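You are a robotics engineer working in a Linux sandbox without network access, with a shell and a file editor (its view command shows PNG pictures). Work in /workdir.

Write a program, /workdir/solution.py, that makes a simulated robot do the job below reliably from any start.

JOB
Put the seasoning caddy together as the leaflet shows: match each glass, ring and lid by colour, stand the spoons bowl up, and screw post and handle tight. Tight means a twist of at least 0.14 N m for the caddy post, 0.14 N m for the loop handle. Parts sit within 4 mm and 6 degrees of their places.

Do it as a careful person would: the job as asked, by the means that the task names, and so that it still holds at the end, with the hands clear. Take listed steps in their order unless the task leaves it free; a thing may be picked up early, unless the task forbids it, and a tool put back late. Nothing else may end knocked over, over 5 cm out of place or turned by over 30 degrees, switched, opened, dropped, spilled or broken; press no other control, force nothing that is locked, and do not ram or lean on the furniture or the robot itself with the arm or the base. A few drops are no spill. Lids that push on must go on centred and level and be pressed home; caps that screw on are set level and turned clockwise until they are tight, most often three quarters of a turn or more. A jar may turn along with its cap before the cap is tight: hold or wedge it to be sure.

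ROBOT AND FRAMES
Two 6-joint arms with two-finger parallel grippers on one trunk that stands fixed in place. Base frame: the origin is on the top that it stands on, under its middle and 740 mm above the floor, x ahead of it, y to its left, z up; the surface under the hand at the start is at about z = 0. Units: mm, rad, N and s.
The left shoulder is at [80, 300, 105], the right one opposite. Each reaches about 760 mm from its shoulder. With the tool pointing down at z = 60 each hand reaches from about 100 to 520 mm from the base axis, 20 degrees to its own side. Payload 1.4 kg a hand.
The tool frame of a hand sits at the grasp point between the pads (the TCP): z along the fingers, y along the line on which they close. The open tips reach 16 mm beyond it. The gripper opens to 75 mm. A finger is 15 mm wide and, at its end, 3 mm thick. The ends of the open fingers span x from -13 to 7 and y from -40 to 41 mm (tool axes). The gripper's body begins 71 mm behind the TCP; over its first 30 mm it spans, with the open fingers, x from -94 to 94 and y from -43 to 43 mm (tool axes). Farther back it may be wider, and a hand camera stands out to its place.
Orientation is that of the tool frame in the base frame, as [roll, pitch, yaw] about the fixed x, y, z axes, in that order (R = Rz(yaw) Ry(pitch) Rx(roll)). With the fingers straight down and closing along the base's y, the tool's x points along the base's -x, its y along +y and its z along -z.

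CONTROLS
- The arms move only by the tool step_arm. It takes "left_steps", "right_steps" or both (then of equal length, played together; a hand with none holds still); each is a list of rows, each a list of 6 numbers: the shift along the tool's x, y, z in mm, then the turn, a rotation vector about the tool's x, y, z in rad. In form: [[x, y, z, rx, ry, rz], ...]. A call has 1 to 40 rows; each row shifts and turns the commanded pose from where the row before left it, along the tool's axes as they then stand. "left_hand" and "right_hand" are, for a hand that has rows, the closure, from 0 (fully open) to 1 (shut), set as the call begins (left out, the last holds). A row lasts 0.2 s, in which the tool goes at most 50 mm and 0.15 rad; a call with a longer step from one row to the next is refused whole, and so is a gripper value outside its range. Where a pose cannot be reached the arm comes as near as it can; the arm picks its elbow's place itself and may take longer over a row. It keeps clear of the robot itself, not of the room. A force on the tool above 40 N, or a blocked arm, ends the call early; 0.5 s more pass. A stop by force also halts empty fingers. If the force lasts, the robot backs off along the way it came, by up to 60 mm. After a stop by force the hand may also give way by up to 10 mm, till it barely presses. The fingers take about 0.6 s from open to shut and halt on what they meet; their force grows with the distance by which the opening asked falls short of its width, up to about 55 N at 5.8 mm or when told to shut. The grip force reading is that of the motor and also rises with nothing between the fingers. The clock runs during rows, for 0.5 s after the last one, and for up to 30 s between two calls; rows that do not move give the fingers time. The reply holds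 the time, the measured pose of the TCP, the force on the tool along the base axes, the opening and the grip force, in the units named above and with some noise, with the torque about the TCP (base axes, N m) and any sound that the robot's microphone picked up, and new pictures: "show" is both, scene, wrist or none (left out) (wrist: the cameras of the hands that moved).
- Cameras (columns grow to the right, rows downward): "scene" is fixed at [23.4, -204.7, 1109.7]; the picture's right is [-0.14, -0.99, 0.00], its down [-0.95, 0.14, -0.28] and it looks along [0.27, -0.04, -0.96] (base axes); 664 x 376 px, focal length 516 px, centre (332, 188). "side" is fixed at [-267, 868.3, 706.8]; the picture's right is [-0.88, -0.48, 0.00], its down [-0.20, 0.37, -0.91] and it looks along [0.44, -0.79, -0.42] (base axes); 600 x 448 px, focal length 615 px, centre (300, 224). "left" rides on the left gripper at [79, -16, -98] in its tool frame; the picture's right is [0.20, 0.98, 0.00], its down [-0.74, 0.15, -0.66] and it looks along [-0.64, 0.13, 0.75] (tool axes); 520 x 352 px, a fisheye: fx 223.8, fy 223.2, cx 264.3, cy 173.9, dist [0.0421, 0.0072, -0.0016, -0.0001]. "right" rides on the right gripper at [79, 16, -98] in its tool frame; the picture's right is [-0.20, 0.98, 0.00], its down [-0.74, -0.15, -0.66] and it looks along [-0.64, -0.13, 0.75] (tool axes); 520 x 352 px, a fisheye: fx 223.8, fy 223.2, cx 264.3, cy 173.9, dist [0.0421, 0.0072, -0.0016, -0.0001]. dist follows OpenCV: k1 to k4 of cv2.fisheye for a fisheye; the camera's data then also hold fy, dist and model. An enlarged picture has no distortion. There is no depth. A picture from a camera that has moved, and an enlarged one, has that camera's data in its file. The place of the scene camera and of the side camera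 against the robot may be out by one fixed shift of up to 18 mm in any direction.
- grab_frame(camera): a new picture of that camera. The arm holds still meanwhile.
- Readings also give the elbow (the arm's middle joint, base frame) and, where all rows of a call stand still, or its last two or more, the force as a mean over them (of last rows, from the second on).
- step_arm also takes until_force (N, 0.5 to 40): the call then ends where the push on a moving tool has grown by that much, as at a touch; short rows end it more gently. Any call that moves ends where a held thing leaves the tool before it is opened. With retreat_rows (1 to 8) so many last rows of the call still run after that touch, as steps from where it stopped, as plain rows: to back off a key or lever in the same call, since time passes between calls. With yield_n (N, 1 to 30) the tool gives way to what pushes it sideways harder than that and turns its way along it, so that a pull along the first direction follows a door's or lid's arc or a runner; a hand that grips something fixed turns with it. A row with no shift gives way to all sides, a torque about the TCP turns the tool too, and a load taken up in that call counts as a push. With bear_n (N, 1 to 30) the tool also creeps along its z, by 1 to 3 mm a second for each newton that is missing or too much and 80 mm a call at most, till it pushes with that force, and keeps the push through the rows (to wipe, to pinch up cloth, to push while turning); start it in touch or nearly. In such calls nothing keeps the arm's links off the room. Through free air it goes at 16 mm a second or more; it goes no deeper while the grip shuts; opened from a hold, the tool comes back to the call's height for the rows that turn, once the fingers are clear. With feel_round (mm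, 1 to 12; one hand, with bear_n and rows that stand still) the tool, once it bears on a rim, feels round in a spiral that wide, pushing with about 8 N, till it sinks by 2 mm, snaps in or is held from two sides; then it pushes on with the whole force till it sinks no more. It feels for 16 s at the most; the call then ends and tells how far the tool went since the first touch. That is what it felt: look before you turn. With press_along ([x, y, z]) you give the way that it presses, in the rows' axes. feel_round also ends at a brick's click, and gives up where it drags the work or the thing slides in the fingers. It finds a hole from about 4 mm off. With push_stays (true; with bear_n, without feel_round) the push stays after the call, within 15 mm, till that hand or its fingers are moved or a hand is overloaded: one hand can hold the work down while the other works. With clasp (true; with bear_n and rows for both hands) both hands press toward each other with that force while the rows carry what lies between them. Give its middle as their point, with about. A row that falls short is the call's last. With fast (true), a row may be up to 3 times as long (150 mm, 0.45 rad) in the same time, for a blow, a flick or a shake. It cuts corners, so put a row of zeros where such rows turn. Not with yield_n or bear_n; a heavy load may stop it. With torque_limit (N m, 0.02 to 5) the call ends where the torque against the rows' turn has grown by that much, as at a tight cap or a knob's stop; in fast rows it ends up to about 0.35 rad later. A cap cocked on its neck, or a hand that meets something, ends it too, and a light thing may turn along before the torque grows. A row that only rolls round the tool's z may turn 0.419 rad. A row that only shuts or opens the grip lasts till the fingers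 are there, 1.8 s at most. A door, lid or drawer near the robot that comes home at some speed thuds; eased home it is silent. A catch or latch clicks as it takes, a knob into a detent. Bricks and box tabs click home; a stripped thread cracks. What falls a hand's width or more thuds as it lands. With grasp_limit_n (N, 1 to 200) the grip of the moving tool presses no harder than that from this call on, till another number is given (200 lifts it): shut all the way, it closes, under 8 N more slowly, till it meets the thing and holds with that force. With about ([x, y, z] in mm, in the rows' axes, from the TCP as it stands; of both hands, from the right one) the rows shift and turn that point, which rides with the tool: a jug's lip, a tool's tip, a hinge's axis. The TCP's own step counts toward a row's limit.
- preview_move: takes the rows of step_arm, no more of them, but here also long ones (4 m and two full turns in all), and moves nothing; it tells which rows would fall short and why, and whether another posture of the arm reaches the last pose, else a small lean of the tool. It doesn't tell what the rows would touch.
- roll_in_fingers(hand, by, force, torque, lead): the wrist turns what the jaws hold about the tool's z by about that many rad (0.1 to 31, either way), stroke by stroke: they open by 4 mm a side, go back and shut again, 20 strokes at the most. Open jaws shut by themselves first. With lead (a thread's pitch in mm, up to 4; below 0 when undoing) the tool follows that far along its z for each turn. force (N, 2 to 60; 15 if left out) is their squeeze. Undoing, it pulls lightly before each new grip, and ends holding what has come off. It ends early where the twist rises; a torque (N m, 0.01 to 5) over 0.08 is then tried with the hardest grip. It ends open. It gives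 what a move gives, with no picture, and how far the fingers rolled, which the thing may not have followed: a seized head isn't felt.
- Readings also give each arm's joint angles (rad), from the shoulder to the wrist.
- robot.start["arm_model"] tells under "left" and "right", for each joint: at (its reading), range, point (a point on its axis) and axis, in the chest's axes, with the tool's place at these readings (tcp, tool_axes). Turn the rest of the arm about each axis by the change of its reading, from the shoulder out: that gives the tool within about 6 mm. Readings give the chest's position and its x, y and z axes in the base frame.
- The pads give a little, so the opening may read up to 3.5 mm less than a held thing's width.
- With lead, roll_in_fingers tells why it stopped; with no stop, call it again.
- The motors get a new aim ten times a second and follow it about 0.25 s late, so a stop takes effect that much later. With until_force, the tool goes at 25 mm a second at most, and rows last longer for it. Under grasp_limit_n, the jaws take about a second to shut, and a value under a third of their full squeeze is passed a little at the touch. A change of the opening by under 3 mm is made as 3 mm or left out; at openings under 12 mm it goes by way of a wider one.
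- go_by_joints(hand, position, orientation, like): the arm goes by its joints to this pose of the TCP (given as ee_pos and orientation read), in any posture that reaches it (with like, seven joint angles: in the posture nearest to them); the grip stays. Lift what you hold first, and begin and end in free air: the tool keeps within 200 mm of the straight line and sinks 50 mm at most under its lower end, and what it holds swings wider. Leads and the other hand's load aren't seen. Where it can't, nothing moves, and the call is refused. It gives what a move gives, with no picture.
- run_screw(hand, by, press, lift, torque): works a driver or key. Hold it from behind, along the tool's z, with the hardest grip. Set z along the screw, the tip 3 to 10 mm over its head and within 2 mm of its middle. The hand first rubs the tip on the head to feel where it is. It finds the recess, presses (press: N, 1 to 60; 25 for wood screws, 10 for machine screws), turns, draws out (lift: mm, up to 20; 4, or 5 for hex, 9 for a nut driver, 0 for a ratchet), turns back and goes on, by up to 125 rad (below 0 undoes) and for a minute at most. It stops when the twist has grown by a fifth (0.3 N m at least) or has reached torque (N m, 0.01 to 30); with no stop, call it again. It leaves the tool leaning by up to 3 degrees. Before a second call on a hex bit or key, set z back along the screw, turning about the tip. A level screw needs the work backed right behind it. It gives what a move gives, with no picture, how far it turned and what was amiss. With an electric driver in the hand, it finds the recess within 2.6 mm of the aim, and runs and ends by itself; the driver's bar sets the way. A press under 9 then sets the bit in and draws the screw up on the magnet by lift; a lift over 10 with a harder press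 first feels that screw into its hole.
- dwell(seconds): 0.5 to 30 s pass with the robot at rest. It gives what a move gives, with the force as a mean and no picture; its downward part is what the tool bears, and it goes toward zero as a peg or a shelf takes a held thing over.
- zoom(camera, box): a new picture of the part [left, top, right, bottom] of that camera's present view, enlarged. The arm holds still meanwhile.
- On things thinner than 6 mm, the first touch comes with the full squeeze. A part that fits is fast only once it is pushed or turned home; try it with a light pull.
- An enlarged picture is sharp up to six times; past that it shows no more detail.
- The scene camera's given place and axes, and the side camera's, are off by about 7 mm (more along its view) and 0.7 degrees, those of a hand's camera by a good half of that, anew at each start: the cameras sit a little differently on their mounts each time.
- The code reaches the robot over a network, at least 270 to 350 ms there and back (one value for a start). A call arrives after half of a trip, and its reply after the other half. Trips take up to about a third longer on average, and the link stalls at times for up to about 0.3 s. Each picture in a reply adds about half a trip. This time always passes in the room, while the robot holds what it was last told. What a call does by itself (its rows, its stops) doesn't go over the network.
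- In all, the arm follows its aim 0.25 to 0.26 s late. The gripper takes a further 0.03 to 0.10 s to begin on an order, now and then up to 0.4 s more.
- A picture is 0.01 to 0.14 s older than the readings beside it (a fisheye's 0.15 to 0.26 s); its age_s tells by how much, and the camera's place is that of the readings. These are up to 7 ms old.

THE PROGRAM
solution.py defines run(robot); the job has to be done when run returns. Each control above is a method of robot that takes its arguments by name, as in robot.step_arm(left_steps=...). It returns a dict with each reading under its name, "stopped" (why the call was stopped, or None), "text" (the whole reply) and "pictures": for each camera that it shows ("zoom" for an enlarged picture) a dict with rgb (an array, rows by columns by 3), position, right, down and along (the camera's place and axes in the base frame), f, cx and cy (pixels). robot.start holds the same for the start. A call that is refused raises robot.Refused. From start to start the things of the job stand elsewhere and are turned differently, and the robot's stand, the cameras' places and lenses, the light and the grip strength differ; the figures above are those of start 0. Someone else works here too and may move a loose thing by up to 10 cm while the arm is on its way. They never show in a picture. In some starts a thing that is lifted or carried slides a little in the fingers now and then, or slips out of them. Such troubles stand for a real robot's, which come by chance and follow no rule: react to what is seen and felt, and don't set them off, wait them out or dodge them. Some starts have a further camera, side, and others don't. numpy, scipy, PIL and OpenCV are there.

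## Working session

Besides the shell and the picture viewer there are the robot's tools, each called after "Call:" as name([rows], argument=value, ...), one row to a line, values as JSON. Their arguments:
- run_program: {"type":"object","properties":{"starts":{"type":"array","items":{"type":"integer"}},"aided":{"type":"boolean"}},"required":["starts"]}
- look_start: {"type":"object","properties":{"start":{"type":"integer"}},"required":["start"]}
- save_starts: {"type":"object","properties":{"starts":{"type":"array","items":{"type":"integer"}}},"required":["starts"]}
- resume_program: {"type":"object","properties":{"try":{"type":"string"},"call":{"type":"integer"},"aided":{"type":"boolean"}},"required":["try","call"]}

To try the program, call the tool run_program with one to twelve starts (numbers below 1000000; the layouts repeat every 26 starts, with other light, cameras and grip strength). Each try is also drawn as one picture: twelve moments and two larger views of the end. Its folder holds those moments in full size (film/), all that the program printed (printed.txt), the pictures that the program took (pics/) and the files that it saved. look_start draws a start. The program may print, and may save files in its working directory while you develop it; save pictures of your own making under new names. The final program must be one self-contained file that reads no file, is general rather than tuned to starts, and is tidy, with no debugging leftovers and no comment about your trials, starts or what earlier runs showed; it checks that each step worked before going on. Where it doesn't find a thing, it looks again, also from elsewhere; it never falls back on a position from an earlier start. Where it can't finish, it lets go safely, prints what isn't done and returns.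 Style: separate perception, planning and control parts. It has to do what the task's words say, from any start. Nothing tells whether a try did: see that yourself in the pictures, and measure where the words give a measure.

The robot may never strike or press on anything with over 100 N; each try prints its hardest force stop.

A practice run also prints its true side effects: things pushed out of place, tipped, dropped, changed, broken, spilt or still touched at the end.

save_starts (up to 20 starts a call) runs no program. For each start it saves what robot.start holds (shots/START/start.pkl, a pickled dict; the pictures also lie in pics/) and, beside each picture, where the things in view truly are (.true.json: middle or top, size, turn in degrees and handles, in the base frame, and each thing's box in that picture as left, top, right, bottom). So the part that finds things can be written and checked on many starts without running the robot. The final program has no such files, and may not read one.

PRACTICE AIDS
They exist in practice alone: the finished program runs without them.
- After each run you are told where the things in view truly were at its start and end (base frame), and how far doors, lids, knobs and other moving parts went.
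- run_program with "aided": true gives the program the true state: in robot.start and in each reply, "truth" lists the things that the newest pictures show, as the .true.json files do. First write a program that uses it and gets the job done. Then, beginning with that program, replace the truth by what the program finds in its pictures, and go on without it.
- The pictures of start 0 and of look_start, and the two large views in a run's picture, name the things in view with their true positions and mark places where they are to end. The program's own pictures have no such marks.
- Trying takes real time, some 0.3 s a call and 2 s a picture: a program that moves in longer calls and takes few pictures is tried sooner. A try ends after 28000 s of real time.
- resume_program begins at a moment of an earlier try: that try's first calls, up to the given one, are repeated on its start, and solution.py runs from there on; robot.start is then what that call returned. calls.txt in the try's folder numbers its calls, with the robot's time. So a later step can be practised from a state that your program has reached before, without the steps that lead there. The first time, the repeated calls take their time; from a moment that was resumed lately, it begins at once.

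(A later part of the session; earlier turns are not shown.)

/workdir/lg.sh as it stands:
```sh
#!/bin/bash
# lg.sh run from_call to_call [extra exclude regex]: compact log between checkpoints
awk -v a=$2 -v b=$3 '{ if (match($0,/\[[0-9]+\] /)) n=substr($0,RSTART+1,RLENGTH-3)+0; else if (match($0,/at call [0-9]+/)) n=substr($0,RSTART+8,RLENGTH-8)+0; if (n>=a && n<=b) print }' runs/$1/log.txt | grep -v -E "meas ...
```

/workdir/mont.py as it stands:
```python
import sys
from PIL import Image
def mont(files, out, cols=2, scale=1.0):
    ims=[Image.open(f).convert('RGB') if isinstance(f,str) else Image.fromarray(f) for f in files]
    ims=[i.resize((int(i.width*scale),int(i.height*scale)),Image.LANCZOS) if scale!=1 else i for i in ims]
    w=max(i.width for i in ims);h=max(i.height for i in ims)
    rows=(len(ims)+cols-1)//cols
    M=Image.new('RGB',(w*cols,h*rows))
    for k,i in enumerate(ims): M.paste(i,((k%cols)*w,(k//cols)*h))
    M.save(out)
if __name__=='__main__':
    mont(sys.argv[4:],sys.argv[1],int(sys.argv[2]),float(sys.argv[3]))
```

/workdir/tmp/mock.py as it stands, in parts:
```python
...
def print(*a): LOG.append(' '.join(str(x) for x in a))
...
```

View /workdir/tmp/m.jpg

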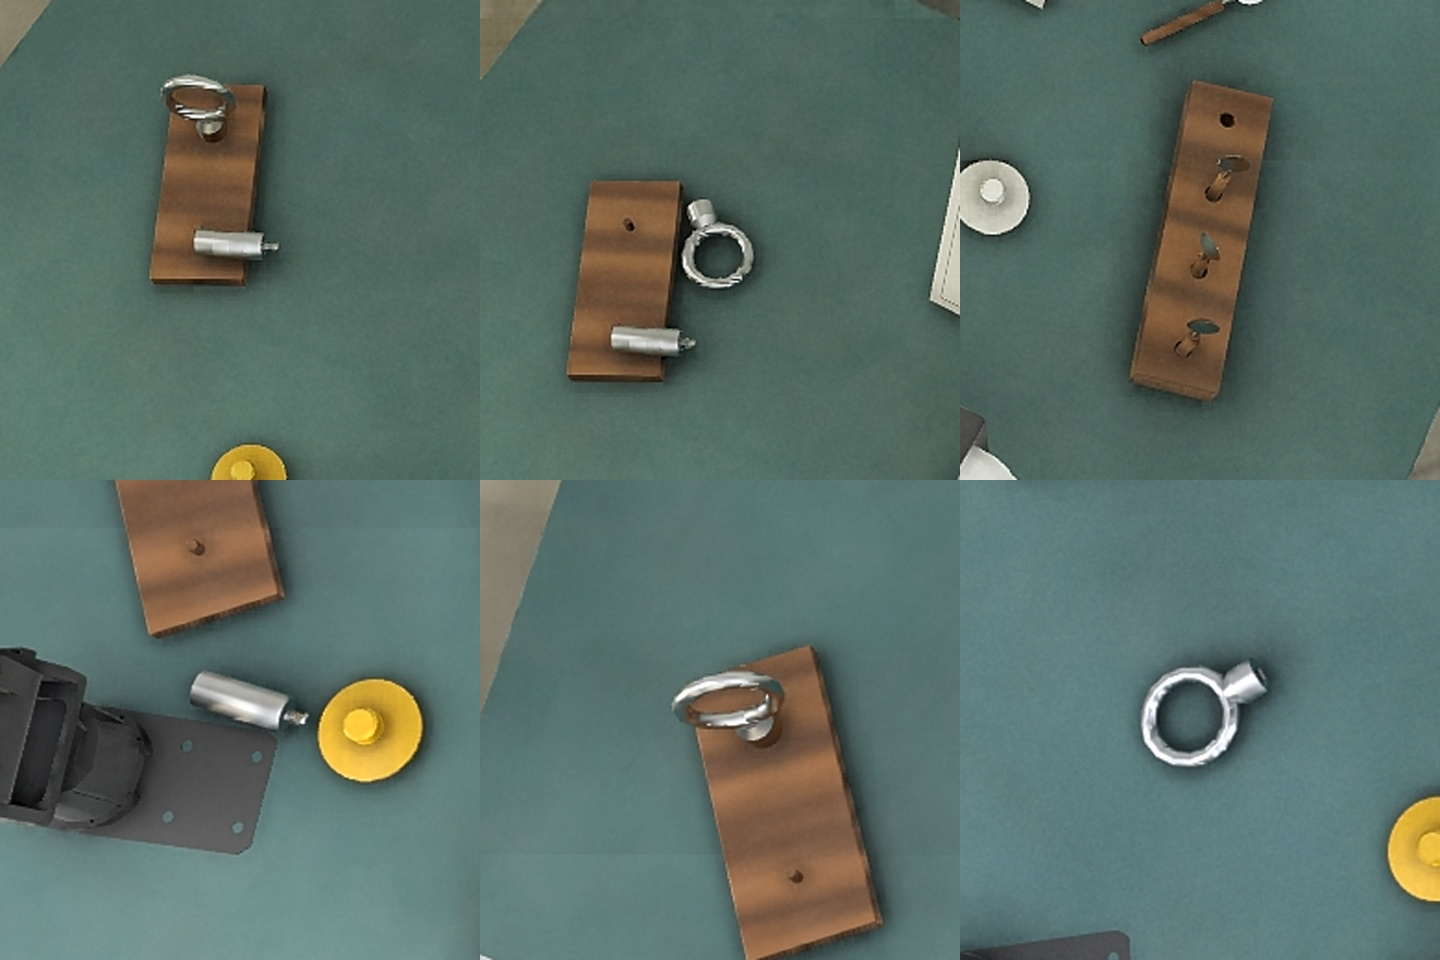

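```bash
cd /workdir && python3 mont.py tmp/m.jpg 3 1.0 runs/022_start0/v0242.jpg runs/022_start0/v0245.jpg runs/022_start0/v0249.jpg runs/022_start0/v0262.jpg runs/022_start0/v0272.jpg runs/022_start12/v0209.jpg; python3 -c "
import cv2;print(cv2.imread('/workdir/tmp/m.jpg').shape)"; W=170 ./lg.sh 022_start0 300 520 "foot|ring frame: q|offset|grip error|glass: q|lid: q|stand: q|rack: q|stroke|pressed to -?0" | head -90
```

```text
(1040, 1560, 3)
== checkpoint dropped spoon 4 at call 302, clock 686.8, real 951
Trouble: dropped on purpose.
 [312] search scene spoon 4: q 0.66 0.20 0.31 0.36 0.41 0.17 0.33 c [0.32 0.35 0.11 0.16 0.12 0.15 0.18] a [0.95 0.9 0.95 0.93 0.95 0.78 0.92] d [16.6 -17.2 1.5] [-0.2 -0
pick spoon 4 right G65,8.7 338 25 5.6
 [314] right spoon 4: q 0.65 d [2.4 0.3 0.6] [1.1 0.2 2.1] m2 s1.0 T[473 -560 58] y-102 t0 err[-9.9 -2.1 -0.5]
 [316] right spoon 4: q 0.65 d [0.1 -0.8 -0.1] [0. 0.2 -0.2] m0 s1.1 T[473 -560 58] y-102 t0 err[-10. -2.4 -0.7]
width 17.6 21.0
Trouble: the fingers shut to 18 mm on the spoon 4.
 [327] search scene spoon 4: q 0.65 0.24 0.27 0.40 0.31 0.18 0.36 c [0.36 0.31 0.12 0.23 0.12 0.15 0.21] a [0.93 0.9 0.95 0.93 0.95 0.78 0.91] d [15.9 -16. -1.2] [-0.3 0.
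pick spoon 4 right G65,8.7 304 25 8.7
 [329] right spoon 4: q 0.59 0.67 d [3. -6.5 -0.6] [6.2 7.3 -6.6] m5 s9.6 T[473 -560 58] y-102 t0 err[-10.6 -0.8 -3.5]
 [331] right spoon 4: q 0.66 d [-1.1 -0.7 0.5] [0.8 -1.6 -1.1] m5 s9.8 T[473 -560 58] y-102 t0 err[-7.8 -2.6 -1.8]
width 7.6 41.1
 [335] right spoon 4: q 0.76 d [-1.8 2.8 -0.4] [0.7 -3. -0.4] m4 s7.3 T[471 -560 107] y-78 t1 err[-7.1 -1.4 -2.6]
 [337] right red lid: q 0.82 d [1. 2.8 -1.9] [0.6 0. 0.2] m4 s1.5 T[341 -153 100] y36 t0 err[-1.9 -4.2 -0.1]
 [337] right ring frame: q 0.90 d [-0.6 -1.4 0.6] [-0.6 -0.3 0.6] m12 s0.3 T[307 -187 42] y-89 t0 err[-0.8 -2.4 0.1]
 [337] right spoon 4: q 0.89 d [-0.4 0.8 -0.4] [0.1 -0.7 -0.1] m2 s0.7 T[394 -187 134] y-59 t6 err[-2.6 -4.3 1.]
 [340] right red lid: q 0.93 d [-0. -0.9 0.2] [0.6 0.2 -0.8] m4 s1.1 T[341 -153 100] y36 t0 err[-1. -3.9 -0.9]
 [340] right ring frame: q 0.89 d [-0.2 -0.3 -0.5] [0.1 -0.3 0.1] m3 s0.3 T[307 -187 42] y-89 t0 err[-0.7 -2.4 0.1]
 [340] right spoon 4: q 0.94 d [-0. 0.2 0.5] [0.1 -0.3 -0.4] m1 s0.3 T[372 -186 115] y-58 t6 err[-1.8 -3. 1.1]
 [342] right red lid: q 0.96 d [0. -0.3 0.] [0.4 0.2 -0.3] m2 s0.9 T[341 -153 100] y36 t0 err[-0.9 -3.8 -0.9]
 [342] right ring frame: q 0.89 d [-0.1 -0.2 -0.6] [0.1 -0.3 0.1] m3 s0.3 T[307 -187 42] y-89 t0 err[-0.7 -2.3 0.1]
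 [342] right spoon 4: q 0.95 d [-1.2 0.9 0.5] [0.4 -1.4 -0.3] m3 s0.4 T[372 -186 112] y-58 t6 err[-1.7 -3.2 0.5]
pressed to 36.2
 [345] right red lid: q 0.89 d [-1. 2.3 -0.2] [0.2 -0. 2.2] m4 s0.8 T[341 -153 100] y36 t0 err[-1.5 -1.5 -1.]
 [345] right ring frame: q 0.88 d [-1.1 1.3 -1.] [0.2 -0.2 -1.8] m7 s0.3 T[307 -187 42] y-89 t0 err[-1.4 -0.4 0.1]
 [345] right spoon 4: q 0.88 d [-2.4 0.8 0.2] [0.7 -1.7 -0.3] m16 s1.3 T[378 -191 110] y-56 t13 err[-2.3 -2.2 -0.3]
pressed to 33.4
 [348] right red lid: q 0.95 d [0. -0. 0.1] [0.2 -0. -0.1] m0 s0.7 T[340 -153 100] y36 t0 err[-0.4 -1.9 -0.8]
 [348] right ring frame: q 0.88 d [-0.1 -0.1 -0.4] [0.2 -0.1 0.1] m2 s0.3 T[307 -187 42] y-89 t0 err[-1.5 -0.6 0.1]
 [348] right spoon 4: q 0.98 d [-1.1 0.1 1.3] [0.5 -0.8 -0.1] m6 s2.3 T[379 -192 109] y-56 t14 err[-2.6 -2.7 1.3]
pressed to 34.1
Trouble: the spoon 4 stops 14 mm short of its place.
 [353] right red lid: q 0.84 d [1.5 -2.3 0.1] [0.1 0.1 -2.6] m2 s0.5 T[340 -153 100] y36 t0 err[1.2 -4.1 -0.8]
 [353] right ring frame: q 0.89 d [1.5 -1.7 -0.3] [-0.1 -0.2 2.4] m3 s0.3 T[307 -187 42] y-89 t0 err[-0.3 -2.4 0.]
 [353] right spoon 4: q 0.92 d [-2.4 3.2 0.3] [-0.3 -3.8 0.7] m3 s3.1 T[387 -181 138] y-56 t16 err[-0.9 -4.9 1.1]
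 [356] right red lid: q 0.99 d [0.1 -0.4 0.3] [-0. -0.1 -0.4] m0 s0.6 T[340 -153 100] y36 t0 err[0.6 -3.7 -0.8]
 [356] right ring frame: q 0.92 d [-0. -0.1 -0.3] [0. -0.1 -0.] m1 s0.3 T[307 -187 42] y-89 t0 err[-0.7 -2.5 0.1]
 [356] right spoon 4: q 0.88 d [0.4 -0.2 -0.] [0.1 -0.2 0.3] m1 s0.3 T[371 -184 114] y-56 t13 err[-1.2 -4. 1.6]
 [359] right red lid: q 0.95 d [-0.6 1.1 0.1] [0.1 -0. 1.] m1 s0.6 T[340 -153 100] y36 t0 err[-0.1 -2.7 -0.7]
 [359] right ring frame: q 0.89 d [-0.5 0.5 -0.2] [-0. -0.1 -0.9] m1 s0.3 T[307 -187 42] y-89 t0 err[-1.3 -1.7 0.1]
 [359] right spoon 4: q 0.95 d [0.4 -0.1 0.] [0.1 -0.1 0.1] m1 s0.3 T[370 -186 114] y-57 t12 err[-1.6 -3.6 1.5]
 [361] right red lid: q 0.96 d [-0. -0.3 0.1] [0. -0.1 -0.2] m0 s0.6 T[340 -153 100] y36 t0 err[-0.2 -2.9 -0.7]
 [361] right ring frame: q 0.90 d [0.1 -0.3 -0.4] [0. -0.1 -0.] m1 s0.3 T[307 -187 42] y-89 t0 err[-1.4 -1.8 0.1]
 [361] right spoon 4: q 0.95 d [0.5 -0.1 0.3] [-0.2 0.3 0.4] m1 s0.2 T[370 -184 116] y-57 t12 err[-1.2 -3.7 1.]
 [363] right red lid: q 0.98 d [0.3 -0.4 0.] [-0. 0. -0.5] m0 s0.6 T[340 -153 100] y36 t0 err[-0.2 -2.9 -0.7]
 [363] right ring frame: q 0.90 d [0.1 -0.3 -0.4] [0. -0. -0.1] m1 s0.3 T[307 -187 42] y-89 t0 err[-1.4 -1.9 0.1]
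 [363] right spoon 4: q 0.97 d [0.4 -0.2 0.2] [0. 0.1 0.4] m1 s0.1 T[370 -185 115] y-57 t12 err[-1.5 -3.5 0.7]
 [365] right red lid: q 0.96 d [-0. 0.2 -0.] [-0.1 -0. 0.1] m0 s0.6 T[340 -153 100] y36 t0 err[-0.2 -3. -0.7]
 [365] right ring frame: q 0.88 d [-0.1 -0. -0.3] [0. -0.1 -0.1] m1 s0.3 T[307 -187 42] y-89 t0 err[-1.5 -1.9 0.1]
 [365] right spoon 4: q 0.79 d [-0.5 0.3 0.3] [-0. -0.3 -0.1] m1 s0.6 T[370 -187 111] y-58 t15 err[-0.7 -3.3 0.8]
pressed to 35.5
 [368] right red lid: q 0.96 d [-0.4 0.5 -0.2] [0.1 0. 0.6] m0 s0.6 T[340 -153 100] y36 t0 err[-0.2 -2.9 -0.7]
 [368] right ring frame: q 0.89 d [0.1 -0. -0.4] [0. -0.1 0.] m1 s0.3 T[307 -187 42] y-89 t0 err[-1.4 -1.9 0.1]
 [368] right spoon 4: q 0.89 d [-0.8 0.4 0.5] [-0. -0.4 -0.2] m2 s2.6 T[374 -190 107] y-58 t20 err[-0.8 -4.1 0.5]
pressed to 31.3
 [371] right red lid: q 0.97 d [-0.2 -0. -0.1] [0. 0. 0.1] m0 s0.6 T[340 -153 100] y36 t0 err[-0.2 -2.9 -0.7]
 [371] right ring frame: q 0.89 d [0.1 -0.2 -0.4] [0. -0.1 -0.] m1 s0.3 T[307 -187 42] y-89 t0 err[-1.4 -1.9 0.1]
 [371] right spoon 4: q 0.88 d [-1. 0.4 0.3] [0. -0.6 -0.3] m3 s3.0 T[375 -190 107] y-57 t21 err[-0.5 -3.9 0.3]
pressed to 31.1
Trouble: the spoon 4 stops 11 mm short of its place.
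 [376] right red lid: q 0.98 d [0.9 -0.9 0.1] [-0. 0.1 -1.1] m1 s0.6 T[340 -153 100] y36 t0 err[-0.1 -2.9 -0.8]
 [376] right ring frame: q 0.88 d [0.1 -0.6 -0.6] [0. 0.1 -0.1] m3 s0.3 T[307 -187 42] y-89 t0 err[-1.5 -1.6 0.1]
 [376] right spoon 4: q 0.84 d [-2.2 1.6 -0.3] [0.2 -2.2 0.3] m5 s0.9 T[391 -184 145] y-58 t21 err[-0.7 -5.1 0.5]
 [379] right red lid: q 0.95 d [-0.9 0.9 0.] [0. -0. 1.1] m0 s0.7 T[340 -153 100] y36 t0 err[-0.2 -2.9 -0.7]
 [379] right ring frame: q 0.88 d [0. 0.2 0.1] [0.1 -0.1 0.1] m1 s0.3 T[307 -187 42] y-89 t0 err[-1.7 -1.6 0.1]
 [379] right spoon 4: q 0.95 d [0.3 -0.1 0.3] [-0.1 0.1 0.7] m1 s1.3 T[373 -187 119] y-59 t17 err[-1.6 -3.7 1.]
 [382] right red lid: q 0.97 d [-0.6 0.9 0.1] [-0. 0. 1.] m0 s0.6 T[340 -152 100] y35 t0 err[-0.3 -4. -0.7]
 [382] right ring frame: q 0.90 d [0.4 -0.2 0.1] [0. 0.1 -0.] m6 s0.3 T[307 -187 42] y-89 t0 err[-1.8 -1.7 0.1]
 [382] right spoon 4: q 0.97 d [0.6 -0.4 -0.1] [-0.1 0.2 0.6] m1 s0.4 T[370 -186 115] y-59 t15 err[-0.9 -4. 1.1]
 [384] right red lid: q 0.96 d [-0.8 0.5 0.4] [-0. -0.1 0.7] m1 s0.6 T[339 -152 100] y36 t0 err[0.6 -4. -0.7]
 [384] right ring frame: q 0.88 d [0.2 -0.1 0.4] [0.1 0. -0.] m6 s0.3 T[307 -187 42] y-89 t0 err[-1.7 -1.8 0.1]
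 [384] right spoon 4: q 0.95 d [0.7 -0.4 -0.] [-0.1 0.3 0.4] m1 s0.3 T[371 -183 114] y-59 t13 err[-1.6 -4.7 1.8]
 [386] right red lid: q 0.92 d [-0.5 0.3 0.4] [0. -0.1 0.4] m1 s0.6 T[339 -152 100] y35 t0 err[0.6 -4.1 -0.8]
 [386] right ring frame: q 0.89 d [0.5 -0.4 0.1] [0.1 0.1 -0.2] m12 s0.4 T[307 -187 42] y-89 t0 err[-1.7 -1.8 0.1]
 [386] right spoon 4: q 0.97 d [0.7 -0.4 -0.4] [-0.1 0.3 0.2] m1 s0.3 T[370 -183 115] y-59 t13 err[-1.2 -5.4 1.7]
 [388] right red lid: q 0.93 d [-0.9 1.2 0.3] [-0. -0.1 1.3] m1 s0.7 T[339 -152 100] y35 t0 err[-0.4 -3.1 -0.8]
 [388] right ring frame: q 0.90 d [-0.1 0.1 -0.2] [0.1 0. -1.5] m5 s0.4 T[307 -187 42] y-89 t0 err[-2.1 -1.5 0.1]
 [388] right spoon 4: q 0.91 d [0.3 -0.2 -0.1] [-0.1 0.2 0.3] m0 s0.2 T[370 -185 109] y-59 t14 err[-1.3 -4.3 0.2]
pressed to 32.9
 [391] right red lid: q 0.92 d [-0.5 0.9 0.] [0. -0.1 0.9] m0 s0.7 T[339 -152 100] y35 t0 err[-0.4 -3.2 -1.1]
 [391] right ring frame: q 0.88 d [0.1 0.1 -0.4] [0.1 0. -0.2] m3 s0.4 T[307 -187 42] y-89 t0 err[-2.1 -1.5 0.1]
 [391] right spoon 4: q 0.81 d [-0.9 0.6 0.3] [0. -0.6 -0.2] m2 s1.8 T[372 -186 108] y-60 t17 err[-1.1 -5.6 -0.2]
pressed to 31.5
 [394] right red lid: q 0.94 d [-0.4 0.5 0.1] [-0. -0.1 0.5] m0 s0.7 T[339 -152 100] y36 t0 err[-0.5 -3.3 -1.1]
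 [394] right ring frame: q 0.88 d [0. 0. -0.3] [0.1 0. -0.1] m2 s0.4 T[307 -187 42] y-89 t0 err[-2.1 -1.7 0.1]
 [394] right spoon 4: q 0.82 d [-0.6 0.4 0.3] [-0.1 -0.3 -0.1] m1 s2.0 T[373 -186 108] y-59 t17 err[-1.1 -5.5 -0.2]
pressed to 31.5
Trouble: the spoon 4 stops 11 mm short of its place.
 [399] right red lid: q 0.78 d [1.3 -2.5 0.3] [0. 0. -2.6] m3 s0.7 T[339 -152 100] y35 t0 err[1. -5.8 -1.]
```

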